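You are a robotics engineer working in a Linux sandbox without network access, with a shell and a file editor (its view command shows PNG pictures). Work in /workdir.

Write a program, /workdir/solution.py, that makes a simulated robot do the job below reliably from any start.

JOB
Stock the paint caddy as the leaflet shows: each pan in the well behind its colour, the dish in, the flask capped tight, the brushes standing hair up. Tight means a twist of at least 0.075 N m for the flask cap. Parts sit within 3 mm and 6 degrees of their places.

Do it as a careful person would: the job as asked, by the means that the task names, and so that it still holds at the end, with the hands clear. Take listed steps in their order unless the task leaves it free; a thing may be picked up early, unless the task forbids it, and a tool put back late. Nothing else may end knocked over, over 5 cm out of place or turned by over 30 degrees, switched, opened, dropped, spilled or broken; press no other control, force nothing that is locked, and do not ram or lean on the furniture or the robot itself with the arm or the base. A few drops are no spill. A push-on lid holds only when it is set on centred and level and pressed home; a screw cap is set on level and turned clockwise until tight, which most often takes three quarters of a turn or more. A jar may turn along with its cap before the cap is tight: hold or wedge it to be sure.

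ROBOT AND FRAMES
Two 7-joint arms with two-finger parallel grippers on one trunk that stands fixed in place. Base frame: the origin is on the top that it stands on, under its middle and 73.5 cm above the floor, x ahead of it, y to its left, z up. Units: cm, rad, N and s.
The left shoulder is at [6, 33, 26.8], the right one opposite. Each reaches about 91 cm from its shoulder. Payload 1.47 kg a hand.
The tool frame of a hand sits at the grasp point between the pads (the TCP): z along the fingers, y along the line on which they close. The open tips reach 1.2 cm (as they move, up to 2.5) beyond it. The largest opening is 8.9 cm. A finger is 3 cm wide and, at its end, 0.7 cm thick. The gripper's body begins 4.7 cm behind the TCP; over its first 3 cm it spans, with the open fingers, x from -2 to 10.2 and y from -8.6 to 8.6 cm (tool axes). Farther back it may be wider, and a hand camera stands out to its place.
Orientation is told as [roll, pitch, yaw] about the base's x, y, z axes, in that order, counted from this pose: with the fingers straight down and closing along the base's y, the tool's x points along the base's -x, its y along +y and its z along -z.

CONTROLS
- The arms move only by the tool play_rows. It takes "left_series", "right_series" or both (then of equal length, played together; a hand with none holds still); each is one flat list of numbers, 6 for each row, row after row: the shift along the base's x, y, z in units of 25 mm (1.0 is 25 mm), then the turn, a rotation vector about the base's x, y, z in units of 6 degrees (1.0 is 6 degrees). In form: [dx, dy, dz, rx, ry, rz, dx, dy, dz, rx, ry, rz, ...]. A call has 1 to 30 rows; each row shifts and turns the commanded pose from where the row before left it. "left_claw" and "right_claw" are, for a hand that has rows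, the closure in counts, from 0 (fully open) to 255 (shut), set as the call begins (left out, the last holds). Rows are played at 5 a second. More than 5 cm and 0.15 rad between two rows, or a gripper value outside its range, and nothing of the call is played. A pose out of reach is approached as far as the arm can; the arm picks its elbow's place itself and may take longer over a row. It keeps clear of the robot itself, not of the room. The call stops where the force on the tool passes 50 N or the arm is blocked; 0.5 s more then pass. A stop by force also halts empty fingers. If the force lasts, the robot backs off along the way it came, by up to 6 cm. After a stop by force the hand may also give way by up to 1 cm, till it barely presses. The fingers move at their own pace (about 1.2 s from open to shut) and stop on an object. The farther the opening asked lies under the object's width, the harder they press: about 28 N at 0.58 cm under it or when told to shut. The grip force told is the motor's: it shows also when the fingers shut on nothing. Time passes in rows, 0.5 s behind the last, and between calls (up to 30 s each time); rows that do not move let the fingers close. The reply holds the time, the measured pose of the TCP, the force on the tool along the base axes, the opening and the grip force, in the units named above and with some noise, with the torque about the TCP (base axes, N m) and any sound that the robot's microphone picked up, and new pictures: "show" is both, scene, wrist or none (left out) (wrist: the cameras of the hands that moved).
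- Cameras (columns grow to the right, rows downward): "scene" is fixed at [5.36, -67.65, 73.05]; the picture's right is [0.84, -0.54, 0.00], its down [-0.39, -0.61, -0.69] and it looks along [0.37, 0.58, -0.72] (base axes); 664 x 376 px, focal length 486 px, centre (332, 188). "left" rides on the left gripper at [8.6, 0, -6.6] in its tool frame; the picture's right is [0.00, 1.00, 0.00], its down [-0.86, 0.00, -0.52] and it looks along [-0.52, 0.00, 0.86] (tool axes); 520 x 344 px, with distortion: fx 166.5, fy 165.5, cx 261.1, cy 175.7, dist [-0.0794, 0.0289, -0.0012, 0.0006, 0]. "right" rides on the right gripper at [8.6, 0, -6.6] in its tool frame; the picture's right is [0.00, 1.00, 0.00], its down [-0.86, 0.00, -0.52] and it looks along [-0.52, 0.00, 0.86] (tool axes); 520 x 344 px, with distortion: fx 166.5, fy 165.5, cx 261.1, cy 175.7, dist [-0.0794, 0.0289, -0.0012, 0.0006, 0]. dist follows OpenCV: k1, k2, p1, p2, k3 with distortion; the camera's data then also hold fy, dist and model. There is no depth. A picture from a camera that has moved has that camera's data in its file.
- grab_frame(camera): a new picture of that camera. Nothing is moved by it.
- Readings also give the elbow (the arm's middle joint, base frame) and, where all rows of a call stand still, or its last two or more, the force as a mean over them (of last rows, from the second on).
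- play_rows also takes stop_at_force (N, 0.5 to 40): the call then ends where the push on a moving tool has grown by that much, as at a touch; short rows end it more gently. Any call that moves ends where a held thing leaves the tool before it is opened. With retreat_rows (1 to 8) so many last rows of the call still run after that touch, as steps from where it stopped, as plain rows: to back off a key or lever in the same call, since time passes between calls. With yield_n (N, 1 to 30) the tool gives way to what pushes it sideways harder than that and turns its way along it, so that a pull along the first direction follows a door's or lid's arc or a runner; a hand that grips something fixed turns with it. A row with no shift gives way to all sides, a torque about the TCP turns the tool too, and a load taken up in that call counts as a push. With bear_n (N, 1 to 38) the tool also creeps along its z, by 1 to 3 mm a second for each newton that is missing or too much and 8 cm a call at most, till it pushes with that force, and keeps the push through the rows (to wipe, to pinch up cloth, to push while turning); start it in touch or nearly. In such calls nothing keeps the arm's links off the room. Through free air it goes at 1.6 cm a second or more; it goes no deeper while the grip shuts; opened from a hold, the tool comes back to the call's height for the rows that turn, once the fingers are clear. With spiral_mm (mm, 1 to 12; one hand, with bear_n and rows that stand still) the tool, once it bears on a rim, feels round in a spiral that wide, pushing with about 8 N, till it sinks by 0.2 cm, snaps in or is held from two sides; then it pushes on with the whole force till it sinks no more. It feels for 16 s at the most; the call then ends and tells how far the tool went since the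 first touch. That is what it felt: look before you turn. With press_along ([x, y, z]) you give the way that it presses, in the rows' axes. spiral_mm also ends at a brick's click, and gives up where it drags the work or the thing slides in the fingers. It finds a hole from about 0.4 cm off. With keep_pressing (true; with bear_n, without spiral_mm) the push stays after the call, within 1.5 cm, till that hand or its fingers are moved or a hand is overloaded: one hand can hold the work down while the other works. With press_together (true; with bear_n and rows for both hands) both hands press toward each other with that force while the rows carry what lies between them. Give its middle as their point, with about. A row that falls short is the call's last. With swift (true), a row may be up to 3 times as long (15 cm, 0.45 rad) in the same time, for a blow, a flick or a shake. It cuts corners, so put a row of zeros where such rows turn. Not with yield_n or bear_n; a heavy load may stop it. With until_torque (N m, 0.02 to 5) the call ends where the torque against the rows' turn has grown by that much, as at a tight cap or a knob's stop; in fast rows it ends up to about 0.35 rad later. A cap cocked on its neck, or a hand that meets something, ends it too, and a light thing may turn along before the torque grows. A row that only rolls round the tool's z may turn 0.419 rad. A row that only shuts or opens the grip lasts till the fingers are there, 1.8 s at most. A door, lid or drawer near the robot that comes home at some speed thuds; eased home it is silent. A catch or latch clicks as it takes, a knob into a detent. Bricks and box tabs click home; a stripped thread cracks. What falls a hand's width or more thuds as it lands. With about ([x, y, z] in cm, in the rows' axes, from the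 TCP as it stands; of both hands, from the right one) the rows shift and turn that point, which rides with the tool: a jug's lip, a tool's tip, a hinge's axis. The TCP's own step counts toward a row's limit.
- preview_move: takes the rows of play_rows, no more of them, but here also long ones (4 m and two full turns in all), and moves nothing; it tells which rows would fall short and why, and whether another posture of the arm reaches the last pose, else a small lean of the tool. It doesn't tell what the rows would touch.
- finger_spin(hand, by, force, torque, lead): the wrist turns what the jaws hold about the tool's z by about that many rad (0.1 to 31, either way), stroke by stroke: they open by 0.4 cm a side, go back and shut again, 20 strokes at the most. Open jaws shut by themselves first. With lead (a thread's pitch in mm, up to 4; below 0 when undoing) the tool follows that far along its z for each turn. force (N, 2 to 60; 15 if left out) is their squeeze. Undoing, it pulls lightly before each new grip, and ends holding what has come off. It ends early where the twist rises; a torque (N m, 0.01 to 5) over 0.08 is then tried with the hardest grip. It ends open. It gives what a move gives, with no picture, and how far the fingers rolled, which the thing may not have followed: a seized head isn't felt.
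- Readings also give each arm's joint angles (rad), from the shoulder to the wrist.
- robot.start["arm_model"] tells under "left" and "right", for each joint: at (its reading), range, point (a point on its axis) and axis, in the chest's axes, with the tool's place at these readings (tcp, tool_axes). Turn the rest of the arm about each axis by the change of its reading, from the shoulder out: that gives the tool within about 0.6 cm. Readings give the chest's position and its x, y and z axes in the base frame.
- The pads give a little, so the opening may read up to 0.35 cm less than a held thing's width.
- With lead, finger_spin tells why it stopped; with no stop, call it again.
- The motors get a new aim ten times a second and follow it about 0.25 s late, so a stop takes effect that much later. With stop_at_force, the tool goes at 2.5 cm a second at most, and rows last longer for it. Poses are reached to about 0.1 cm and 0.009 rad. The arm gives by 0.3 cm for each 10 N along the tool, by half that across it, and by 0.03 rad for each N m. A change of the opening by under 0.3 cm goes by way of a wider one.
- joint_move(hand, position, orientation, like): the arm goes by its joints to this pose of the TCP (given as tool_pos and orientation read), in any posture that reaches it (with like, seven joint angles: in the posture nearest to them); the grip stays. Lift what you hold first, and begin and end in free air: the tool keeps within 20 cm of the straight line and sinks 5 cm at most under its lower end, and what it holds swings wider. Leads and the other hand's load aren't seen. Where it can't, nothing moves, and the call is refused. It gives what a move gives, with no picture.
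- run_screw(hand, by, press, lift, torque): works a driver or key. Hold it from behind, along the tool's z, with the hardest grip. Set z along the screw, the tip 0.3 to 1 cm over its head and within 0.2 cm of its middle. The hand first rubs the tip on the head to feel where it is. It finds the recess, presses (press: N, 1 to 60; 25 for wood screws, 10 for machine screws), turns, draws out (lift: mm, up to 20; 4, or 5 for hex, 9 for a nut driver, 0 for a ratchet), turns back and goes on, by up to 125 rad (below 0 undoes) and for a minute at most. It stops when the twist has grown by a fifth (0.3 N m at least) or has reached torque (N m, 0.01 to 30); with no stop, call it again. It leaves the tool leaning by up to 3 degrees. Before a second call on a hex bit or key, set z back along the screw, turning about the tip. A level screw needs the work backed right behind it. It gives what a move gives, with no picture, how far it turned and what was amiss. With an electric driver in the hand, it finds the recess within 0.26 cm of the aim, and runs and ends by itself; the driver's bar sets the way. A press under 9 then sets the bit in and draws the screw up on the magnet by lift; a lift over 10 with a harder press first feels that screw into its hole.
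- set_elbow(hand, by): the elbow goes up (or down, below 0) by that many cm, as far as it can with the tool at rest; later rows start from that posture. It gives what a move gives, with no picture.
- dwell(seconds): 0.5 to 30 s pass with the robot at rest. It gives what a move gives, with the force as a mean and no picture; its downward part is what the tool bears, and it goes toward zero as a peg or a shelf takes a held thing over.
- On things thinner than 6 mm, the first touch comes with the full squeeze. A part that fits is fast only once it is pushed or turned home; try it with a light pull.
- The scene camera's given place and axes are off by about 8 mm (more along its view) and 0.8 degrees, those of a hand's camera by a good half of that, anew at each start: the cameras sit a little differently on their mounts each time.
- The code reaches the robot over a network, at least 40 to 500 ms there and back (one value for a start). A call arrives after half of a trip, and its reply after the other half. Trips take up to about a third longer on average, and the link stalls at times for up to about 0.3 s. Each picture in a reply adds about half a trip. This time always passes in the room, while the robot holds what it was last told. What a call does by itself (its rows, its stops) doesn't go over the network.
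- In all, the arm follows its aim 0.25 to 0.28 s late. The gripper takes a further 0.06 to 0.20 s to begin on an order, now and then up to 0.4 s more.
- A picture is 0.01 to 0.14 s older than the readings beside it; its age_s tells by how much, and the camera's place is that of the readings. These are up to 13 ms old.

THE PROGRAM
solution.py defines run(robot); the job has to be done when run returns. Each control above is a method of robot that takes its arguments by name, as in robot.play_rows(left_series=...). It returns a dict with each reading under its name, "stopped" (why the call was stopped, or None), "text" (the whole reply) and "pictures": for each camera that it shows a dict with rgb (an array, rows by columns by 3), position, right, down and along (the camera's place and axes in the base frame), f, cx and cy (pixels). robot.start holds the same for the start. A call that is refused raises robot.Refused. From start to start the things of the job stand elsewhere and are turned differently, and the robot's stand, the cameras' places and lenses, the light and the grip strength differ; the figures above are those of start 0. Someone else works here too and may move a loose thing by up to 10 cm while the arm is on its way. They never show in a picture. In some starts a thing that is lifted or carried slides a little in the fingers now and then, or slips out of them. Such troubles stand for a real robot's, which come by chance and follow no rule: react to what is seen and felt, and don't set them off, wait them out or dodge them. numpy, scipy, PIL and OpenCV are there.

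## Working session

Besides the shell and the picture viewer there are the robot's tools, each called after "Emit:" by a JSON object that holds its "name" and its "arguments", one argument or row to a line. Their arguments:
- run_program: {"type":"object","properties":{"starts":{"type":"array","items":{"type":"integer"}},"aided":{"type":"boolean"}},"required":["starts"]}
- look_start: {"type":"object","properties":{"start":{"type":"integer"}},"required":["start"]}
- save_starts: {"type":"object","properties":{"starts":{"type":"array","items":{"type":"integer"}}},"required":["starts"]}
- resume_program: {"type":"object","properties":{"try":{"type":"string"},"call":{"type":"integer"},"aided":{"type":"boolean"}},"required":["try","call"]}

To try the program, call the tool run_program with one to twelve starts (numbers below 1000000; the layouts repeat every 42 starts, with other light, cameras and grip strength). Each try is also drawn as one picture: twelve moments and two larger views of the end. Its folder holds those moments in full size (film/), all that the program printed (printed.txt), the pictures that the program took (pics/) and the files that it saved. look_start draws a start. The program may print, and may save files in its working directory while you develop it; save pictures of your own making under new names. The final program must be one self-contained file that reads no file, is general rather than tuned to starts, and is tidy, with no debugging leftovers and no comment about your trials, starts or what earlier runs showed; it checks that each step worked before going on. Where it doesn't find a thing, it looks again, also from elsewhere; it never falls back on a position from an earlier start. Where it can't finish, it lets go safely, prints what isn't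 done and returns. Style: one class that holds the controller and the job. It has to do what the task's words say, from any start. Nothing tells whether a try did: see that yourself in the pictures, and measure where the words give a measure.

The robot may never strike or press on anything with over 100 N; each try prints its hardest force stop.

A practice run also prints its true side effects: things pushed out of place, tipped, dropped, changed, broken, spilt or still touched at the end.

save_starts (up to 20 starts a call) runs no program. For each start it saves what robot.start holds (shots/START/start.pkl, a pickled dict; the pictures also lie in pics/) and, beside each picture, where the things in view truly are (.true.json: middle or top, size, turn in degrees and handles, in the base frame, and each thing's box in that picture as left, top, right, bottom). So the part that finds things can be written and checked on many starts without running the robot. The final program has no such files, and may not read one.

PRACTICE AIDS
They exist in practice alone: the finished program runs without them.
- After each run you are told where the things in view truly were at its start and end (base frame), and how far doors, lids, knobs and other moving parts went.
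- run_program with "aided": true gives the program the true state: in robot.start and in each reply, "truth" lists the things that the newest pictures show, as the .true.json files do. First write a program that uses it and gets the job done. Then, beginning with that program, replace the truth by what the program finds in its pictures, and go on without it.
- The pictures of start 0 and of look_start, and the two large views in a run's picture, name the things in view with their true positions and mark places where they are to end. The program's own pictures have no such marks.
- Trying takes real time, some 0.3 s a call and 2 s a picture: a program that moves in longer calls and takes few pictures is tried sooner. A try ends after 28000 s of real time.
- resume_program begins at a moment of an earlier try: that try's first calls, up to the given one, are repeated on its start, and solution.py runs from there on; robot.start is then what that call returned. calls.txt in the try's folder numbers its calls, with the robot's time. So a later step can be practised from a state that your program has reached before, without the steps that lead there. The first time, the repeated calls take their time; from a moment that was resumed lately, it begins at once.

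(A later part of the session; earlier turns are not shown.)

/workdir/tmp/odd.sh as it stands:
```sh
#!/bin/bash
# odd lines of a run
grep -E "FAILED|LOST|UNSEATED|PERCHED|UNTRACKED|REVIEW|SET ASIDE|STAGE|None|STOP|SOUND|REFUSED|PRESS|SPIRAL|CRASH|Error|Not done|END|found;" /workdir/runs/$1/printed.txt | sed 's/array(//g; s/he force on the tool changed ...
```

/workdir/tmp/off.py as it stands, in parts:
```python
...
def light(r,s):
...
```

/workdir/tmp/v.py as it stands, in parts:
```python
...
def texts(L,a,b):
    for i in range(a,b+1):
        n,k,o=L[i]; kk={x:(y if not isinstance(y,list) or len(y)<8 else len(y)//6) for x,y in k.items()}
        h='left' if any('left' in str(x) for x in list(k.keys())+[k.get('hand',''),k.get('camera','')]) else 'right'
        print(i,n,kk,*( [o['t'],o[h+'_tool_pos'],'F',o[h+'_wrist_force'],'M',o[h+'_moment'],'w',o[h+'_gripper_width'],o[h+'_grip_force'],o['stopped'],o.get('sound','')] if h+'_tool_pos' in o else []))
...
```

```bash
cd /workdir; for s in 50 54 57; do echo "=== $s"; tmp/odd.sh 019_start$s 200; done
```

```text
=== 50
[67 97s] found; missing [] leaflets [([ 51.5, -11. ,   0. ]), 0.0), ([55.75, 43.  ,  0.  ]), -1.5)]
[92 164s]   again purple pan LOST 1 [ 52.49 -38.37   0.71] d [0. 0.] sc 0.01 miss 0.54 [([59.8, -35.7, 0.7], -108.0, 0)]
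[92 164s]   pick FAILED w 4.57 [ 52.43 -38.33   6.63] None
[111 191s] REVIEW [ 52.49 -38.37   0.71] changed [('purple pan', ([ 59.72, -35.66,   0.72]), (71.5, 'tilt', 0.0)), F, [([59.8, -35.7, 0.7], -108.0, 0)])] missing [] dt 6.9
[167 283s] PLAN orange pan ('right', [ 9.68, -0.84,  3.01, -0.5 ,  3.18]), 2.0, 5.6, ('STAGE', [ 38.5, -28. ]))) dt 5.3
[184 319s]   SET ASIDE
[251 420s]   lower FAILED err [0.01 0.01 0.53] pitch 0.62 PRESS 
[258 430s]   lower True err [-0.06 -0.17 -0.05] pitch 0.62 SPIRAL t sank and bears again, or is held fro
[344 558s]   caddy UNTRACKED ([ 26.78, -14.59,   0.  ]), -98.5)
   STOP 352 joint_move stopped (right hand): the held thing left the tool; the commanded pose is now the measured one
[352 570s]   travel FAILED right [23.12 -9.88 12.    0.4   2.63] [ 24.32 -11.63  12.14   0.27  -3.23] stopped (right hand): the held thing left the tool; the commanded pose is now the measured one Non
[357 576s]   put FAILED w 8.83 None
[369 596s]   placed purple pan UNSEATED 4 sc 0.12 miss 0.56 seat [ 28.36 -14.83   2.92] [([28.4, -14.9, 2.9], 82.0, 0)]
[369 596s]   placed pink pan UNSEATED 4 sc 0.04 miss 0.36 seat [ 28.77 -12.06   2.92] [([28.8, -12.1, 2.9], 82.0, 0)]
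[369 596s] REVIEW [ 25.91 -12.68  11.14] changed [('purple pan', None, False, [([28.4, -14.9, 2.9], 82.0, 0)]), ('pink pan', None, False, [([28.8, -12.1, 2.9], 82.0, 0)]), ('dish', ([ 27.58, -12.04,  
[382 638s]   caddy UNTRACKED ([ 26.78, -14.6 ,   0.  ]), -98.4)
[399 664s]   caddy UNTRACKED ([ 26.77, -14.6 ,   0.  ]), -98.4)
[403 686s]   lower True err [-0.12 -0.1   0.11] pitch -0.30 SPIRAL 
[406 688s]   caddy UNTRACKED ([ 26.77, -14.6 ,   0.  ]), -98.4)
[419 706s] REVIEW [ 21.98 -23.09   3.04] changed [('purple pan', ([ 28.4 , -14.81,   2.92]), (-98.5, 'tilt', 0.0)), True, [([28.5, -14.8, 2.9], 82.0, 0)]), ('pink pan', ([ 28.81, -12.04,   2.92]), (-9
[511 952s]   caddy UNTRACKED ([ 26.76, -14.61,   0.  ]), -98.9)
[526 974s] REVIEW [34.02 -5.12  8.6 ] changed [] missing [] dt 9.9
[538 1002s] REVIEW [ 26.84 -14.59   0.  ] changed [] missing [] dt 10.4
[540 1016s] END done 18
=== 54
[66 100s] found; missing [] leaflets [([ 49.5 , -13.25,   0.  ]), -1.5), ([55.5, 35.5,  0. ]), 0.0)]
[85 164s]   lower True err [-0.05  0.06 -0.05] pitch -0.50 PRESS 
[109 210s]   lower True err [ 0.02  0.07 -0.02] pitch -0.30 PRESS 
[128 242s]   lower True err [ 0.01 -0.01 -0.09] pitch -0.30 PRESS 
   STOP 160 joint_move stopped (right hand): the held thing left the tool; the commanded pose is now the measured one
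[160 302s]   travel FAILED right [ 23.25 -16.21   8.03  -0.5   -1.39] [ 28.75 -28.92  10.69  -0.51  -2.4 ] stopped (right hand): the held thing left the tool; the commanded pose is now the measured on
[160 302s]   put FAILED w 0.0 stopped (right hand): the held thing left the tool; the commanded pose is now the measured one
[173 321s] REVIEW [ 20.36 -42.51   9.34] changed [('orange pan', ([ 23.53, -47.97,   0.72]), (120.6, 'tilt', 0.0)), F, [([23.5, -48.0, 0.7], -59.0, 0)])] missing [] dt 11.6
[190 380s]   lower FAILED err [ 0.1  -0.06  0.6 ] pitch -0.30 PRESS 
[197 404s]   lower FAILED err [0.24 0.2  0.6 ] pitch -0.30 SPIRAL 
[204 428s]   lower FAILED err [0.21 0.13 0.54] pitch -0.30 SPIRAL 
[211 453s]   lower FAILED err [0.21 0.16 0.49] pitch -0.30 SPIRAL 
[218 477s]   lower FAILED err [0.16 0.04 0.48] pitch -0.30 SPIRAL 
[225 501s]   lower FAILED err [-0.02 -0.02  0.6 ] pitch -0.30 SPIRAL 
[232 525s]   lower FAILED err [0.13 0.18 0.59] pitch -0.30 SPIRAL 
[233 526s]   put FAILED w 3.31 None
[241 540s]   SET ASIDE
[274 594s]   lower FAILED err [0.08 0.02 0.5 ] pitch -0.00 PRESS 
[281 619s]   lower True err [ 0.1   0.04 -0.05] pitch -0.00 SPIRAL 
[302 657s] PLAN grey pan ('right', [10.16, -1.2 ,  2.97, -0.5 ,  2.91]), 3.2, 5.4, ('STAGE', [ 38.5, -44.5]))) dt 4.6
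[317 692s]   lower FAILED err [-0.1  -0.12  0.42] pitch -0.50  
   STOP 318 play_rows stopped in row 1 (right hand): the held thing left the tool; the commanded pose is now the measured one
[318 694s]   put FAILED w 0.0 stopped in row 1 (right hand): the held thing left the tool; the commanded pose is now the measured one
[318 694s]   SET ASIDE
[331 714s] REVIEW [ 39.13 -45.01   2.87] changed [('grey pan', ([ 38.67, -44.04,   0.71]), (152.5, 'tilt', 0.0)), F, [([38.6, -44.0, 0.7], -27.0, 0)])] missing [] dt 11.1
[347 758s]   lower FAILED err [-0.    0.07  0.48] pitch -0.50 PRESS 
[353 765s]   lower True err [-0.    0.06  0.08] pitch -0.50 PRESS 
[372 801s]   lower True err [-0.01  0.07 -0.01] pitch -0.50 PRESS 
[391 837s]   lower True err [-0.07  0.04 -0.11] pitch -0.50 PRESS 
[411 874s]   lower FAILED err [0.03 0.04 0.43] pitch -0.30 PRESS 
[417 881s]   lower True err [ 0.07 -0.02  0.06] pitch -0.30 PRESS 
[437 917s]   lower True err [-0.04 -0.05 -0.03] pitch -0.30 PRESS 
[457 955s]   lower FAILED err [-0.05 -0.09  0.55] pitch -0.30 PRESS 
[464 967s]   lower True err [-0.28  0.07 -0.14] pitch -0.30 SPIRAL t sank and bears again, or is held fro
[519 1145s]   caddy UNTRACKED ([ 22.66, -24.79,   0.  ]), -79.7)
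   REFUSED joint_move it found no way there; nothing moved
[539 1182s]   caddy UNTRACKED ([ 22.62, -24.73,   0.  ]), -79.7)
[542 1190s]   lower True err [-0.04  0.01  0.06] pitch 1.06 PRESS 
[555 1216s]   travel FAILED left [ 27.07 -17.41  11.12   1.06  -4.53] [34.16 -5.62 19.02 -0.5  -3.37] None None
[562 1233s]   lower True err [ 0.01 -0.   -0.21] pitch 1.06 PRESS 
[566 1238s]   caddy UNTRACKED ([ 22.57, -24.73,   0.  ]), -79.8)
[581 1264s] REVIEW [ 27.38 -19.29   8.6 ] changed [] missing [] dt 7.5
[601 1314s]   caddy UNTRACKED ([ 22.64, -24.74,   0.  ]), -79.6)
[616 1340s] REVIEW [ 26.36 -13.38   8.6 ] changed [] missing [] dt 12.5
[628 1373s] REVIEW [ 22.66 -24.73   0.  ] changed [] missing [] dt 12.5
[630 1390s] END done 18
=== 57
[68 100s] found; missing [] leaflets [([ 51.25, -11.25,   0.  ]), 1.5)]
[108 194s]   lower FAILED err [0.04 0.05 0.48] pitch 0.00 PRESS 
[115 217s]   lower True err [ 0.15  0.02 -0.04] pitch 0.00 SPIRAL 
[134 248s]   lower FAILED err [0.11 0.16 0.59] pitch -0.50 PRESS 
[141 257s]   lower True err [0.02 0.04 0.01] pitch -0.50 SPIRAL t sank and bears again, or is held fro
[162 288s] PLAN orange pan ('right', [ 9.85,  0.71,  3.01, -0.5 ,  3.  ]), 2.0, 5.0, ('STAGE', [40. ,  3.5]))) dt 7.0
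[180 325s]   SET ASIDE
[195 350s]   lower True err [-0.03  0.05 -0.01] pitch -0.00 PRESS 
[213 378s]   lower True err [ 0.   -0.03  0.03] pitch -0.00 PRESS 
[231 407s]   lower True err [0.05 0.01 0.  ] pitch -0.00 PRESS 
[250 445s]   lower True err [-0.   -0.1  -0.03] pitch -0.50 PRESS 
[268 472s]   lower True err [-0.    0.01 -0.04] pitch -0.01 PRESS 
[304 527s]   lower True err [ 0.04  0.01 -0.02] pitch -0.00 PRESS 
[307 529s] PLAN teal pan ('right', [11.74, -0.19,  3.38, -0.5 ,  3.34]), 2.0, 3.4, ('STAGE', [ 34. , -32.5]))) dt 8.8
[324 568s]   SET ASIDE
[339 591s]   lower FAILED err [0.1  0.32 0.6 ] pitch -0.00 PRESS 
[346 614s]   lower True err [ 0.15 -0.14  0.  ] pitch -0.00 SPIRAL 
[381 668s]   lower FAILED err [-0.04  0.08  1.51] pitch -0.01 PRESS 
[388 678s]   lower True err [-0.22  0.07  0.04] pitch -0.01 SPIRAL t sank and bears again, or is held fro
[409 791s]   caddy UNTRACKED ([24.05, -4.37,  0.  ]), -94.1)
[422 810s] REVIEW [ 27.49 -13.74   7.  ] changed [] missing [] dt 1.3
[439 847s]   lower True err [ 0.03 -0.08  0.09] pitch 1.07 PRESS 
[458 885s]   lower True err [ 0.06 -0.08  0.1 ] pitch 1.07 PRESS 
[477 924s]   lower True err [0.04 0.02 0.26] pitch 1.07 PRESS 
[496 951s] REVIEW [24.04 -4.36  0.  ] changed [] missing [] dt 9.1
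[498 965s] END done 18
```

```bash
cd /workdir && for s in 63 74 43; do echo "=== $s"; tmp/odd.sh 019_start$s 200; done
```

```text
=== 63
[68 94s] found; missing [] leaflets [([51.25,  3.5 ,  0.  ]), -6.0)]
[89 160s]   lower True err [-0.01  0.07  0.01] pitch -0.00 PRESS 
[125 214s]   lower True err [ 0.02  0.08 -0.04] pitch -0.00 PRESS 
[143 240s]   lower True err [ 0.02  0.01 -0.06] pitch -0.00 PRESS 
[167 283s]   SET ASIDE
[216 361s]   lower True err [ 0.03  0.06 -0.03] pitch -0.01 PRESS 
[219 364s] PLAN grey pan ('right', [10.4 ,  0.72,  3.38, -0.5 ,  2.89]), 2.0, 3.4, ('STAGE', [ 32.5, -29.5]))) dt 9.7
[236 402s]   SET ASIDE
[286 473s]   lower True err [-0.06  0.04 -0.02] pitch 0.00 PRESS 
[304 500s]   lower True err [ 0.03 -0.   -0.03] pitch -0.00 PRESS 
[323 527s]   lower True err [ 0.02 -0.02  0.14] pitch -0.30 PRESS 
[341 552s]   lower FAILED err [-0.03  0.03  0.18] pitch 0.00 PRESS 
[347 558s]   lower True err [0.02 0.1  0.18] pitch -0.00 PRESS 
[350 561s]   placed dish PERCHED 1 sc 0.55 miss 0.10 seat [ 25.21 -13.02   3.04] [([25.3, -12.8, 3.4], 3.0, 6)]
[363 578s] REVIEW [ 25.21 -13.02   3.04] changed [] missing [] dt 1.5
[378 608s]   lower True err [0.02 0.01 0.04] pitch 0.01 PRESS 
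[471 851s] REVIEW [28.86 -3.91  0.  ] changed [] missing [] dt 10.8
[473 866s] END done 18
=== 74
[67 106s] found; missing [] leaflets [([ 49.5, -13. ,   0. ]), -1.5), ([55.75, 44.5 ,  0.  ]), -1.5)]
[78 157s]   pick FAILED w 4.27 [ 18.18 -33.72   8.15] None
[91 176s] REVIEW [ 15.69 -33.4    0.71] changed [] missing [] dt 1.3
[100 201s]   pick FAILED w 5.01 [ 18.88 -32.53   8.23] None
[113 220s] REVIEW [ 15.71 -33.38   0.71] changed [] missing [] dt 1.5
[138 271s]   again purple pan LOST 1 [ 45.21 -38.89   0.71] d [0. 0.] sc -0.03 miss 0.53 [([50.4, -41.6, 0.7], -97.0, 0)]
[138 271s]   pick FAILED w 4.62 [ 45.14 -38.94   6.55] None
[154 297s] REVIEW [ 45.21 -38.89   0.71] changed [('purple pan', ([ 50.34, -41.63,   0.72]), (82.7, 'tilt', 0.0)), F, [([50.4, -41.6, 0.7], -97.0, 0)])] missing [] dt 8.1
[187 361s]   lower True err [0.01 0.08 0.03] pitch -0.00 PRESS 
[223 425s]   lower True err [ 0.07  0.09 -0.06] pitch -0.50 PRESS 
[241 454s]   lower True err [ 0.04  0.05 -0.02] pitch -0.00 PRESS 
[262 484s] PLAN grey pan ('right', [12.37, -0.56,  3.38, -0.5 ,  3.25]), 2.0, 3.4, ('STAGE', [ 35.5, -32.5]))) dt 19.7
[279 535s]   SET ASIDE
[311 587s]   lower True err [ 0.05  0.07 -0.  ] pitch -0.00 PRESS 
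[330 621s]   lower True err [ 0.09  0.15 -0.01] pitch -0.50 PRESS 
[384 710s]   lower FAILED err [ 0.03 -0.    0.23] pitch -0.29 PRESS 
[408 744s]   lower FAILED err [-0.05  0.05  1.08] pitch 0.01 PRESS 
[417 758s]   lower True err [ 0.12  0.08 -0.02] pitch 0.02 PRESS 
[457 912s]   lower True err [ 0.   -0.03  0.13] pitch 1.07 PRESS 
[512 1022s] REVIEW [ 24.29 -13.4    0.  ] changed [] missing [] dt 9.9
[514 1036s] END done 18
=== 43
[68 95s] found; missing [] leaflets [([51.25,  4.  ,  0.  ]), -7.5)]
[86 154s]   lower FAILED err [0.12 0.09 0.58] pitch -0.30 PRESS 
[93 176s]   lower True err [ 0.14  0.12 -0.06] pitch -0.30 SPIRAL 
[130 235s]   lower True err [-0.01  0.08  0.02] pitch -0.30 PRESS 
[148 259s]   lower FAILED err [0.05 0.23 0.61] pitch -0.00 PRESS 
[156 267s] PLAN orange pan ('right', [ 9.72,  0.92,  3.38, -0.5 ,  3.14]), 2.0, 5.0, ('STAGE', [ 44.5, -23.5]))) dt 6.4
[173 304s]   SET ASIDE
[188 330s]   lower FAILED err [ 0.01 -0.03  0.46] pitch -0.01 PRESS 
[194 336s]   lower True err [ 0.03 -0.02 -0.01] pitch -0.01 PRESS 
[212 366s]   lower FAILED err [-0.02  0.02  0.49] pitch -0.00 PRESS 
[219 376s]   lower True err [ 0.04 -0.05 -0.01] pitch -0.00 SPIRAL t sank and bears again, or is held fro
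[237 404s]   lower FAILED err [0.03 0.05 0.52] pitch -0.00 PRESS 
[243 411s]   lower True err [ 0.02 -0.08  0.16] pitch -0.00 PRESS 
   REFUSED joint_move it found no way there; nothing moved
[281 481s]   lower FAILED err [0.01 0.04 0.48] pitch -0.00 PRESS 
[288 492s]   lower True err [-0.17 -0.02 -0.04] pitch -0.00 SPIRAL t sank and bears again, or is held fro
[306 520s]   lower FAILED err [0.06 0.04 0.52] pitch 0.00 PRESS 
[312 526s]   lower True err [ 0.    0.02 -0.02] pitch 0.00 PRESS 
[330 556s]   lower True err [-0.01 -0.04  0.03] pitch -0.00 PRESS 
[349 584s]   lower FAILED err [0.02 0.05 0.47] pitch -0.50 PRESS 
[356 608s]   lower True err [ 0.01 -0.05 -0.02] pitch -0.50 SPIRAL 
[374 635s]   lower FAILED err [-0.07  0.03  0.28] pitch -0.00 PRESS 
[380 641s]   lower True err [-0.02  0.03  0.14] pitch -0.00 PRESS 
[383 644s]   placed dish PERCHED 1 sc 0.49 miss 0.26 seat [30.15  7.23  3.04] [([30.1, 7.3, 3.3], 0.0, 5)]
[402 681s] REVIEW [30.15  7.23  3.04] changed [] missing [] dt 1.5
[409 694s]   again flask LOST 1 [40.97 -3.82  3.09] d [0. 0.] sc -0.00 miss 0.47 [([39.9, 5.7, 3.1], -82.0, 0)]
[409 694s]   pick FAILED w 4.88 [40.89 -3.91  8.25] None
[422 710s] REVIEW [40.97 -3.82  3.09] changed [('flask', ([39.9 ,  5.78,  3.09]), (9.3, 'tilt', 0.0)), F, [([39.9, 5.7, 3.1], -82.0, 0)])] missing [] dt 6.0
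[437 742s]   lower True err [0.06 0.11 0.1 ] pitch 0.01 PRESS 
[520 993s]   caddy UNTRACKED ([27.45, -2.18,  0.  ]), 95.4)
[543 1030s]   caddy UNTRACKED ([27.47, -2.15,  0.  ]), 95.3)
[549 1038s]   caddy UNTRACKED ([27.47, -2.15,  0.  ]), 95.3)
[564 1061s] REVIEW [ 22.76 -13.14   8.6 ] changed [] missing [] dt 9.7
[576 1089s] REVIEW [27.48 -2.15  0.  ] changed [] missing [] dt 11.3
[578 1104s] END done 18
```

View /workdir/runs/019_start57/film.png

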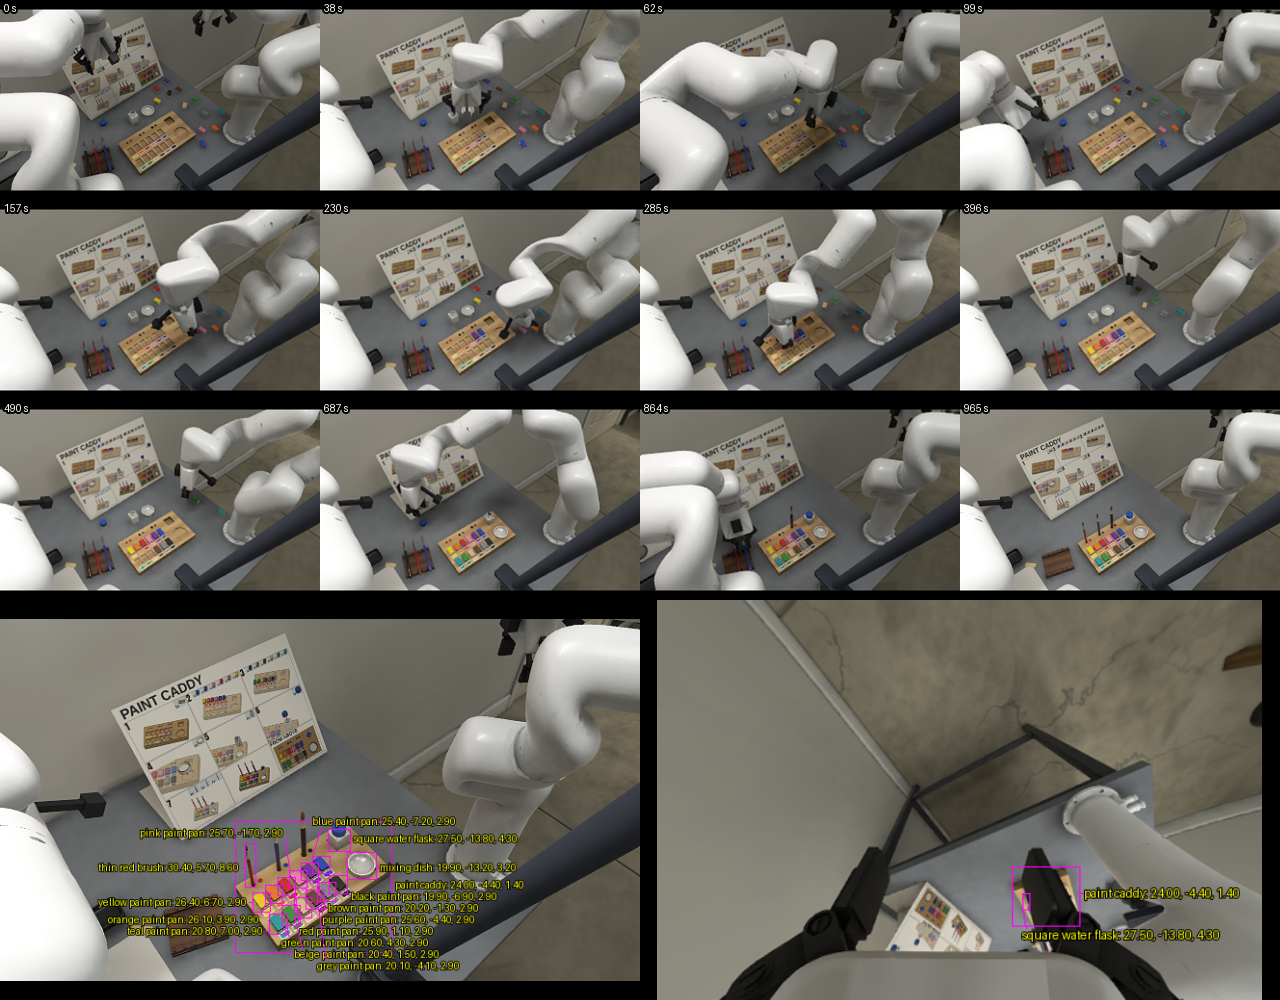

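```bash
cd /workdir && cat tmp/v.py; cat > tmp/fin.py <<'EOF'
"true end state from aided logs"
from v import *
for a in sys.argv[1:]:
    r,s=a.split('_'); L,E,m,G=light(r,s); hist={}
    for g in G:
        for t in L[g][2].get('truth') or []: hist.setdefault(t['name'],[]).append((g,t['centre'][2],t['tilt']))
    d=[k for k in hist if 'dish' in k][0]; out=[]
    for h in hist[d]:
        if not out or out[-1][1:]!=h[1:]: out.append(h)
    print(a,out)
    print('   ',{k.split()[-3] if 'pan' in k else k:v[-1] for k,v in hist.items() if v[-1][2]>0 and 'brush' not in k or 'cap' in k or 'brush' in k})
EOF
cd tmp; python3 fin.py 019_50 019_54 019_57 019_63 019_74 019_43; cd ..; sed -n 1,200p runs/019_start54/printed.txt | sed 's/array(//g' | awk '/^\[1[4-9][0-9] |^\[2[0-8][0-9] /' | cut -c1-220
```

```text
import sys; sys.path.insert(0,'/workdir/tmp')
from off import *
def getrun(r,s):
    L,d=loadrun(r,s); E=[]
    f=open(d+'/ev.pkl','rb')
    while True:
        try: E.append(pickle.load(f))
        except Exception: break
    mounts={'left':np.zeros(6),'right':np.zeros(6)}
    for e in E:
        if e[1]=='calib': mounts[e[2]]=e[4]
    return L,E,views_of(L,mounts),mounts
def full(v,k=1,items=()):
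    im=np.clip(v.rgb,0,255).astype(np.uint8)[:,:,::-1].copy()
    if k!=1: im=cv2.resize(im,None,fx=k,fy=k,interpolation=cv2.INTER_CUBIC)
    for shape,pose in items:
        pts,_=visible_edges(v,shape,pose)
        for u in (project(v,apply(pose,pts))+.5)*k-.5: cv2.circle(im,tuple(np.round(u).astype(int).tolist()),1,(0,255,0),-1)
    im=im[::-1,::-1].copy(); cv2.putText(im,str(v.n),(3,14),0,.5,(0,255,255)); return im
def texts(L,a,b):
    for i in range(a,b+1):
        n,k,o=L[i]; kk={x:(y if not isinstance(y,list) or len(y)<8 else len(y)//6) for x,y in k.items()}
        h='left' if any('left' in str(x) for x in list(k.keys())+[k.get('hand',''),k.get('camera','')]) else 'right'
        print(i,n,kk,*( [o['t'],o[h+'_tool_pos'],'F',o[h+'_wrist_force'],'M',o[h+'_moment'],'w',o[h+'_gripper_width'],o[h+'_grip_force'],o['stopped'],o.get('sound','')] if h+'_tool_pos' in o else []))
if __name__=='__main__':
    r,s=sys.argv[1],sys.argv[2]; L,E,V,m=getrun(r,s)
    a,b=map(int,sys.argv[3:5]); texts(L,a,b)
    ims=[full(v) for v in V if a<=v.n<=b]
    if ims: mont(ims,min(3,len(ims)))
019_50 [(5, 0.9, 0), (344, 4.5, 1), (347, 11.3, 18), (350, 10.3, 18), (353, 4.6, 0), (382, 5.2, 0), (385, 11.9, 17), (388, 10.9, 17), (391, 10.4, 40), (394, 10.5, 43), (399, 5.2, 0), (406, 3.1, 0)]
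    {'thin red brush': (538, 8.6, 0), 'medium blue brush': (501, 8.6, 0)}
019_54 [(5, 0.9, 0), (454, 5.0, 3), (460, 5.0, 1), (467, 3.1, 0)]
    {'thin red brush': (628, 8.6, 0), 'medium blue brush': (492, 1.8, 90), 'thick black brush': (492, 1.9, 90), 'flask cap': (492, 0.8, 0)}
019_57 [(5, 0.9, 0), (361, 5.2, 0), (366, 3.2, 1)]
    {'mixing dish': (496, 3.2, 1), 'thin red brush': (496, 8.6, 0)}
019_63 [(5, 0.9, 0), (338, 5.1, 0), (344, 5.1, 5), (350, 3.4, 6), (399, 3.1, 0)]
    {'thin red brush': (471, 8.6, 0)}
019_74 [(5, 0.9, 0), (381, 5.2, 0), (387, 5.2, 6), (392, 3.1, 0)]
    {'thin red brush': (512, 8.6, 0), 'medium blue brush': (400, 1.8, 90)}
019_43 [(5, 0.9, 0), (371, 5.2, 0), (377, 5.1, 6), (383, 3.3, 5), (462, 3.1, 0)]
    {'thin red brush': (576, 8.6, 0), 'medium blue brush': (367, 1.8, 90)}
[144 270s]   hold B [ 0.   -0.04] 0.2 deg sc 0.46 ('true-est', [ 0.01, -0.  ,  0.05]), 0)
[146 274s]   lower True err [-0.02 -0.01 -0.04] pitch -0.00  he force on the tool changed by as muc
[149 277s]   placed red pan True 1 sc 0.47 miss 0.33 seat [ 23.77 -18.97   2.92] [([23.7, -19.0, 2.9], 101.0, 0)]
[149 277s] PLAN orange pan ('right', [14.24, -1.32,  3.59, -0.5 ,  2.56]), 3.2, 4.6, '') dt 1.1
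[155 291s]   again orange pan ok 1 [  9.46 -46.69   0.71] d [-0.05 -0.01] sc 0.47 miss 0.11 [([9.5, -46.7, 0.7], -109.0, 0)]
[158 296s]   hold A [-0.06 -0.  ] 0.0 deg sc 0.49 ('true-est', [ 0.06,  0.  , -0.01]), 0)
[160 302s]   travel FAILED right [ 23.25 -16.21   8.03  -0.5   -1.39] [ 28.75 -28.92  10.69  -0.51  -2.4 ] stopped (right hand): the held thing left the tool; the commanded pose is now the measured one None
[160 302s]   put FAILED w 0.0 stopped (right hand): the held thing left the tool; the commanded pose is now the measured one
[173 321s] REVIEW [ 20.36 -42.51   9.34] changed [('orange pan', ([ 23.53, -47.97,   0.72]), (120.6, 'tilt', 0.0)), np.False_, [([23.5, -48.0, 0.7], -59.0, 0)])] missing [] dt 11.6
[173 321s] PLAN orange pan ('right', [21.82, -0.71,  3.5 , -0.3 ,  3.11]), 3.2, 5.4, '') dt 22.6
[179 363s]   again orange pan ok 1 [ 23.54 -47.95   0.71] d [0.01 0.03] sc 0.46 miss 0.14 [([23.5, -48.0, 0.7], -59.0, 0)]
[182 367s]   hold A [0.06 0.  ] -0.0 deg sc 0.16 ('true-est', [-0.02,  0.15, -0.02]), 0)
[187 375s]   hold B [-0.   -0.01] -0.0 deg sc 0.16 ('true-est', [-0.09,  0.08, -0.01]), 0)
[190 380s]   lower FAILED err [ 0.1  -0.06  0.6 ] pitch -0.30 PRESS 
[193 382s]   hold B [0.   0.01] -0.0 deg sc 0.14 ('true-est', [-0.02,  0.11,  0.06]), 0)
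[197 404s]   lower FAILED err [0.24 0.2  0.6 ] pitch -0.30 SPIRAL 
[200 406s]   hold B [ 0.   -0.05] 0.0 deg sc 0.14 ('true-est', [0.01, 0.12, 0.1 ]), 0)
[204 428s]   lower FAILED err [0.21 0.13 0.54] pitch -0.30 SPIRAL 
[207 430s]   hold B [ 0.   -0.03] 0.0 deg sc 0.12 ('true-est', [-0.09,  0.14,  0.1 ]), 0)
[211 453s]   lower FAILED err [0.21 0.16 0.49] pitch -0.30 SPIRAL 
[214 455s]   hold B [ 0.   -0.01] 0.0 deg sc 0.17 ('true-est', [-0.04,  0.07,  0.08]), 1)
[214 455s]   caddy True ([ 23.  , -24.69,   0.  ]), -78.9)
[218 477s]   lower FAILED err [0.16 0.04 0.48] pitch -0.30 SPIRAL 
[221 479s]   hold B [-0.    0.13] -0.0 deg sc 0.17 ('true-est', [-0.08,  0.07,  0.03]), 0)
[221 479s]   caddy True ([ 22.82, -24.89,   0.  ]), -78.8)
[225 501s]   lower FAILED err [-0.02 -0.02  0.6 ] pitch -0.30 SPIRAL 
[228 503s]   hold B [-0.    0.03] 0.0 deg sc 0.19 ('true-est', [-0.09,  0.09,  0.03]), 2)
[228 503s]   caddy True ([ 22.63, -24.78,   0.  ]), -78.3)
[232 525s]   lower FAILED err [0.13 0.18 0.59] pitch -0.30 SPIRAL 
[233 526s]   put FAILED w 3.31 None
[237 534s]   hold B [-0.   -0.21] -0.0 deg sc 0.16 ('true-est', [-0.1 ,  0.2 ,  0.26]), 2)
[239 537s]   lower True err [-0.01 -0.03 -0.17] pitch -0.30  he force on the tool changed by as muc
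[241 540s]   SET ASIDE
[241 540s] PLAN orange pan ('right', [33.52, -0.66,  3.17,  0.  ,  3.28]), 3.2, 4.6, '') dt 0.5
[246 548s]   again orange pan ok 1 [ 32.59 -53.68   0.72] d [ 0.09 -0.15] sc 0.45 miss 0.22 [([32.5, -53.7, 0.7], -43.0, 0)]
[249 552s]   hold A [ 0.02 -0.  ] -0.0 deg sc 0.49 ('true-est', [ 0.06,  0.04, -0.02]), 0)
[254 560s]   hold B [ 0.   -0.22] 0.1 deg sc 0.42 ('true-est', [ 0.07, -0.05, -0.  ]), 1)
[254 560s]   caddy True ([ 22.56, -24.74,   0.  ]), -78.0)
[256 564s]   lower True err [ 0.05 -0.04  0.01] pitch -0.00  he force on the tool changed by as muc
[259 567s]   placed orange pan True 1 sc 0.46 miss 0.29 seat [ 22.4  -16.2    2.92] [([22.4, -16.2, 2.9], 102.0, 0)]
[259 567s] PLAN yellow pan ('right', [31.37, -0.43,  3.17,  0.  ,  1.84]), 3.2, 4.6, '') dt 0.6
[264 577s]   again yellow pan ok 1 [ 34.45 -46.11   0.72] d [-0.03  0.04] sc 0.58 miss 0.14 [([34.4, -46.1, 0.7], -99.0, 0)]
[267 581s]   hold A [-0.01 -0.  ] 0.1 deg sc 0.42 ('true-est', [ 0.01,  0.05, -0.  ]), 0)
[271 589s]   hold B [-0.  0.] 0.0 deg sc 0.50 ('true-est', [-0.04,  0.  ,  0.03]), 0)
[274 594s]   lower FAILED err [0.08 0.02 0.5 ] pitch -0.00 PRESS 
[277 596s]   hold B [ 0.   -0.04] 0.2 deg sc 0.49 ('true-est', [ 0.03, -0.02, -0.02]), 1)
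[281 619s]   lower True err [ 0.1   0.04 -0.05] pitch -0.00 SPIRAL 
[284 622s]   placed yellow pan True 1 sc 0.48 miss 0.32 seat [ 21.97 -13.47   2.92] [([21.9, -13.5, 2.9], 102.0, 0)]
[284 622s] PLAN black pan ('right', [32.63, -0.2 ,  3.63, -0.5 ,  3.36]), 2.0, 3.4, '') dt 4.6
[289 635s]   again black pan ok 1 [ 37.91 -39.29   0.71] d [0.05 0.06] sc 0.57 miss 0.03 [([37.8, -39.3, 0.7], -87.0, 0)]
```

```bash
cd /workdir && sed 's/array(//g' runs/019_start74/printed.txt | awk '/^\[[6-9][0-9] |^\[1[0-3][0-9] /' | cut -c1-220; sed -n 68,80p runs/019_start74/calls.txt | cut -c1-250
```

```text
[67 106s] found; missing [] leaflets [([ 49.5, -13. ,   0. ]), -1.5), ([55.75, 44.5 ,  0.  ]), -1.5)]
[67 106s] PLAN blue pan ('right', [ 9.8 , -0.05,  3.63, -0.5 ,  3.12]), 2.0, 4.2, '') dt 2.5
[75 152s]   again blue pan ok 1 [ 15.69 -33.4    0.71] d [0.04 0.05] sc 0.47 miss 0.05 [([15.7, -33.4, 0.7], -112.0, 0)]
[78 157s]   pick FAILED w 4.27 [ 18.18 -33.72   8.15] None
[91 176s] REVIEW [ 15.69 -33.4    0.71] changed [] missing [] dt 1.3
[91 176s] PLAN blue pan ('right', [10.3 , -0.03,  3.63, -0.5 ,  3.38]), 2.0, 5.0, '') dt 4.3
[97 197s]   again blue pan ok 1 [ 15.71 -33.38   0.71] d [0.05 0.04] sc 0.48 miss 0.09 [([15.7, -33.4, 0.7], -112.0, 0)]
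[100 201s]   pick FAILED w 5.01 [ 18.88 -32.53   8.23] None
[113 220s] REVIEW [ 15.71 -33.38   0.71] changed [] missing [] dt 1.5
[113 220s] PLAN blue pan ('right', [10.76, -0.08,  3.63, -0.5 ,  2.84]), 2.0, 3.4, '') dt 5.0
[119 242s]   again blue pan ok 1 [ 15.72 -33.4    0.71] d [0.06 0.02] sc 0.53 miss 0.10 [([15.7, -33.4, 0.7], -112.0, 0)]
[122 246s]   hold A [-0.03 -0.  ] -0.1 deg sc 0.34 ('true-est', [ 0.06, -0.12, -0.  ]), 0)
[128 256s]   hold B [ 0. -0.] -0.1 deg sc 0.43 ('true-est', [ 0.07, -0.08, -0.01]), 0)
[130 260s]   lower True err [ 0.1   0.03 -0.03] pitch -0.50  he force on the tool changed by as muc
[133 262s]   placed blue pan True 1 sc 0.58 miss 0.05 seat [ 25.24 -16.23   2.92] [([25.2, -16.2, 2.9], -104.0, 0)]
[133 262s] PLAN purple pan ('right', [39.66, -0.15,  3.17,  0.  ,  1.59]), 3.2, 4.6, '') dt 0.6
[138 271s]   again purple pan LOST 1 [ 45.21 -38.89   0.71] d [0. 0.] sc -0.03 miss 0.53 [([50.4, -41.6, 0.7], -97.0, 0)]
[138 271s]   pick FAILED w 4.62 [ 45.14 -38.94   6.55] None
68 137.6 s play_rows
69 139.3 s joint_move
70 140.4 s play_rows
71 142.2 s play_rows
72 144.4 s joint_move
73 149.6 s play_rows
74 152.3 s play_rows
75 152.5 s grab_frame
76 154.3 s play_rows
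77 155.5 s play_rows
78 156.6 s play_rows
79 158.4 s play_rows
80 160.4 s play_rows
```

```bash
cd /workdir/tmp && cat > t1.py <<'EOF'
from v import *
r,s=sys.argv[1:3]; L,E,m,G=light(r,s); a,b=map(int,sys.argv[3:5]); texts(L,a,b)
for i in map(int,sys.argv[5:]): print(L[i][2]['text'])
EOF
python3 t1.py 019 74 68 79 76 | cut -c1-400; python3 t1.py 019 74 92 100 | cut -c1-300;  python3 t1.py 019 54 174 183 | cut -c1-300; python3 t1.py 019 54 541 560 | cut -c1-300
```

```text
68 play_rows {'left_series': 2} 137.6 [47.96, 33.03, 19.02] F [0.6, -0.2, 0.8] M [-0.03, 0.0, 0.01] w 8.86 0.1 None 
69 joint_move {'hand': 'left', 'position': [36.0, 33.03, 27.0], 'orientation': [0.0, 0.0, 1.5999999999999996], 'like': [-2.511645546002265e-05, -0.6164702832476878, 0.0, 2.4684045964406818, -7.274694077439145e-05, 1.2895503163514221, -1.541572229408673]} 139.3 [35.95, 33.02, 26.97] F [-0.3, -0.3, 0.7] M [-0.02, 0.0, -0.01] w 8.86 0.1 None 
70 play_rows {'right_series': 2} 140.4 [24.62, -59.03, 28.04] F [0.7, 0.0, -0.1] M [0.04, -0.02, 0.0] w 8.89 0.0 None 
71 play_rows {'right_series': 2, 'right_claw': 134} 142.2 [24.59, -58.95, 28.02] F [-0.7, 0.0, -0.3] M [0.03, 0.0, 0.02] w 4.27 0.1 None 
72 joint_move {'hand': 'right', 'position': [29.96562751573139, -34.25401626828413, 11.0], 'orientation': [0.0, -0.5, 3.0690204571770243], 'like': [-0.05937588293236669, -0.16141730823277248, 0.0, 2.569622829113129, 0.006686146932016358, 1.2333230114878153, 0.00949992078479367]} 144.4 [29.93, -34.16, 11.01] F [-0.3, -0.8, -0.4] M [-0.01, -0.04, 0.04] w 4.27 0.1 None 
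73 play_rows {'right_series': 4, 'stop_at_force': 10} 149.6 [18.97, -33.7, 11.08] F [0.5, 0.2, 0.7] M [-0.01, -0.01, 0.02] w 4.27 0.1 None 
74 play_rows {'right_series': 2, 'stop_at_force': 10} 152.3 [17.5, -33.64, 6.83] F [-0.1, 0.3, -0.4] M [0.0, 0.0, 0.02] w 4.27 0.0 None 
75 grab_frame {'camera': 'right'}
76 play_rows {'right_series': 2, 'stop_at_force': 6} 154.3 [16.54, -33.59, 5.06] F [-0.5, -0.5, 0.5] M [0.0, 0.01, 0.02] w 4.27 0.0 None 
77 play_rows {'right_series': 2, 'right_claw': 134} 155.5 [16.55, -33.59, 5.07] F [0.1, -0.3, -0.2] M [-0.03, 0.02, -0.02] w 4.27 0.1 None 
78 play_rows {'right_series': 2} 156.6 [18.18, -33.72, 8.15] F [0.4, 0.1, -0.7] M [-0.01, 0.03, 0.01] w 4.27 0.1 None 
79 play_rows {'right_series': 5} 158.4 [30.07, -34.37, 10.98] F [0.0, 0.2, 0.2] M [-0.01, 0.05, -0.01] w 4.27 0.1 None 
t: 154.3
left_tool_pos: [36.04, 33.06, 26.99]
left_orientation: [0.002, 0.002, 1.595]
left_wrist_force: [-0.1, 0.2, -0.3]
left_moment: [0.0, 0.03, 0.0]
left_gripper_width: 8.86
left_grip_force: 0.0
left_joint angles: [0.019, -0.614, -0.017, 2.468, -0.009, 1.29, -1.538]
left_elbow: [-6.62, 33.29, 53.63]
right_tool_pos: [16.54, -33.59, 5.06]
right_orientation: [-0.004, -0.497, 3.072]
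right_wrist_force: [-0.5, -0.5, 0.5]
right_moment: [0.0, 0.01, 0.02]
right_gripper_width: 4.27
right_grip_force: 0.0
right_joint angles: [-0.072, -0.494, 0.007, 3.068, 0.01, 1.065, -0.002]
right_elbow: [-3.17, -32.4, 55.24]
right hand out of reach, approached as far as the arm can: row 2 (row 2: the arm would meet the robot's body; short by 1.6 cm and 0.0 rad)
right joints allow a turn about the tool's z of: [0.0, 0.0]
chest position: [-0.0, 0.03, 26.79]
chest axes: [[1.0, 0.0, 0.0], [0.0, 1.0, 0.0], [0.0, 0.0, 1.0]]
92 play_rows {'right_series': 2} 182.7 [33.97, -34.2, 12.02] F [0.1, 0.6, 0.0] M [-0.02, -0.01, 0.03] w 8.86 0.0 None 
93 play_rows {'right_series': 2, 'right_claw': 111} 184.7 [33.97, -34.2, 12.01] F [0.6, 0.7, 0.6] M [-0.01, 0.01, 0.02] w 5.01 0.0 None 
94 joint_move {'hand': 'right', 'position': [29.999843322769408, -32.88327928436294, 11.0], 'orientation': [0.0, -0.5, -2.929197859890748], 'like': [0.0671579902145737, -0.16693889189454744, 0.0, 2.575881506790033, -0.0737333190020705, 1.2290355822531331, -0.10277864040548224]} 188.9 [30.06, -32.84,
95 play_rows {'right_series': 4, 'stop_at_force': 10} 194.1 [18.93, -32.94, 11.08] F [0.9, 0.0, -0.3] M [-0.02, -0.01, -0.01] w 5.01 0.0 None 
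96 play_rows {'right_series': 2, 'stop_at_force': 10} 196.7 [17.88, -32.85, 6.77] F [-0.9, -0.1, 0.1] M [-0.02, 0.0, -0.02] w 5.01 0.1 None 
97 grab_frame {'camera': 'right'}
98 play_rows {'right_series': 2, 'stop_at_force': 6} 198.7 [17.12, -33.03, 5.16] F [1.0, 0.6, 0.1] M [0.02, 0.0, 0.04] w 5.01 0.1 None 
99 play_rows {'right_series': 2, 'right_claw': 111} 199.8 [17.12, -33.03, 5.16] F [-0.3, 0.0, 0.8] M [0.02, 0.03, 0.0] w 5.01 0.0 None 
100 play_rows {'right_series': 2} 201.1 [18.88, -32.53, 8.23] F [0.8, -0.7, 0.2] M [0.0, 0.0, 0.02] w 5.01 0.0 None 
174 play_rows {'right_series': 2} 352.6 [29.37, -48.49, 11.98] F [-0.2, 0.2, 0.4] M [0.02, 0.0, 0.0] w 8.83 0.0 None 
175 play_rows {'right_series': 2, 'right_claw': 100} 354.6 [29.37, -48.49, 11.98] F [0.7, 0.7, -0.1] M [-0.01, 0.01, 0.02] w 5.35 0.0 None 
176 joint_move {'hand': 'right', 'position': [24.247231110865016, -48.57969392857602, 11.0], 'orientation': [0.0, -0.3, 2.4055359995004615], 'like': [-0.7122515160996558, -0.35891524305394884, 0.0, 2.732223290441296, 0.008180350043312025, 1.068463343241381, 0.018613152287406898]} 358.8 [24.21, -48.6
177 play_rows {'right_series': [-0.34451952140053665, 0.30171268688700936, 0.0, -0.00782930097148986, -0.0032190924977140156, -0.0016599296484021923], 'stop_at_force': 10} 360.1 [23.36, -47.87, 10.91] F [-1.0, -0.4, 0.0] M [-0.02, 0.01, -0.02] w 5.35 0.1 None 
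178 play_rows {'right_series': 2, 'stop_at_force': 10} 362.6 [23.44, -47.82, 6.89] F [0.8, -0.2, -0.1] M [0.05, -0.02, -0.01] w 5.35 0.1 None 
179 grab_frame {'camera': 'right'}
180 play_rows {'right_series': 2, 'stop_at_force': 6} 365.4 [22.62, -46.98, 3.58] F [-0.2, -0.1, 1.0] M [0.01, -0.02, 0.0] w 5.35 0.0 None 
181 play_rows {'right_series': 2, 'right_claw': 255} 367.2 [22.63, -46.99, 3.61] F [-0.4, -0.7, 0.2] M [-0.01, -0.01, 0.01] w 3.31 27.6 None 
182 grab_frame {'camera': 'right'}
183 play_rows {'right_series': 4} 369.3 [24.25, -48.59, 11.18] F [0.2, 0.0, 0.1] M [0.0, 0.02, 0.01] w 3.31 27.8 None 
541 play_rows {'left_series': 15, 'stop_at_force': 3} 1186.5 [29.81, -23.94, 9.06] F [1.1, -2.7, -1.1] M [-0.12, -0.08, 0.04] w 1.05 27.4 stopped in row 7 (left hand): the force on the tool changed by as much as was asked; the commanded pose now lies on the row's line, as far along as the tool got 
542 play_rows {'left_series': 11, 'bear_n': 8, 'press_along': [0, 0, -1]} 1189.5 [29.87, -23.97, 7.5] F [-0.3, 1.7, 9.0] M [-0.02, 0.15, 0.0] w 1.05 27.9 None 
543 play_rows {'left_series': 2, 'left_claw': 215} 1191.3 [29.87, -23.95, 7.48] F [-0.3, -0.2, 0.3] M [-0.01, 0.0, 0.01] w 1.37 0.1 None 
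544 play_rows {'left_series': 2, 'left_claw': 200} 1192.7 [29.88, -23.96, 7.5] F [0.5, -0.7, -0.1] M [-0.01, 0.01, 0.0] w 1.95 0.0 None 
545 play_rows {'left_series': 2} 1194.0 [32.23, -21.91, 8.83] F [0.0, -0.1, -0.1] M [-0.01, -0.01, 0.01] w 1.95 0.0 None 
546 grab_frame {'camera': 'left'}
547 play_rows {'left_series': 5} 1197.7 [32.58, -21.97, 18.71] F [0.6, -0.4, 0.4] M [0.02, 0.01, -0.01] w 1.95 0.1 None 
548 play_rows {'left_series': 2, 'left_claw': 189} 1198.9 [32.58, -21.97, 18.7] F [0.1, -0.2, -0.6] M [-0.03, -0.01, 0.0] w 2.23 0.0 None 
549 joint_move {'hand': 'left', 'position': [35.83311419647643, -6.011676464396189, 19.0], 'orientation': [0.0, -0.5, 2.925385122509227], 'like': [0.7873292904434588, 0.44592315742837274, 0.0, 1.552773812226588, 0.2622157678870732, 1.5736637475361905, 0.5142074838255075]} 1203.0 [35.87, -5.94, 19.0]
550 play_rows {'left_series': 5, 'stop_at_force': 10} 1208.7 [35.97, -5.7, 6.64] F [0.7, 0.6, -0.3] M [-0.01, -0.02, -0.01] w 2.23 0.1 None 
551 grab_frame {'camera': 'left'}
552 play_rows {'left_series': 2, 'stop_at_force': 6} 1211.6 [34.16, -5.66, 3.62] F [0.3, 0.0, 0.4] M [-0.02, -0.01, 0.02] w 2.23 0.1 None 
553 play_rows {'left_series': 2, 'left_claw': 255} 1213.3 [34.17, -5.65, 3.63] F [-0.2, 0.2, -0.7] M [-0.02, 0.02, -0.02] w 0.89 27.8 None 
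554 grab_frame {'camera': 'left'}
555 play_rows {'left_series': 7} 1216.4 [34.25, -5.58, 19.09] F [0.2, 0.0, 0.1] M [-0.01, 0.03, -0.03] w 0.89 27.8 None 
556 play_rows {'left_series': 2} 1217.7 [34.25, -5.59, 19.05] F [1.0, -1.3, -0.7] M [-0.01, -0.02, -0.02] w 0.89 27.8 None 
557 joint_move {'hand': 'left', 'position': [28.054549773324858, -17.494298315984857, 19.0], 'orientation': [0.0, 1.0643570341290831, 1.2276928519272277], 'like': [0.9230891019715641, 0.1369040612890442, 0.0, 2.260495027031565, 1.60346690317817, 0.8207295323982988, -2.255990537261745]} 1222.0 [28.09
558 play_rows {'left_series': 3, 'stop_at_force': 10} 1226.0 [27.99, -17.57, 11.13] F [0.0, -0.3, 0.4] M [0.0, 0.0, -0.02] w 0.89 27.5 None 
559 grab_frame {'camera': 'left'}
560 play_rows {'left_series': [-0.009047851079816382, 0.00035613779204055616, -0.3700587372170169, 0.010070166902344415, 0.003256475703564609, -0.015046431159240268], 'stop_at_force': 10} 1228.1 [27.94, -17.56, 10.2] F [-1.2, 0.2, -0.7] M [0.0, 0.01, 0.0] w 0.89 28.5 None 
```

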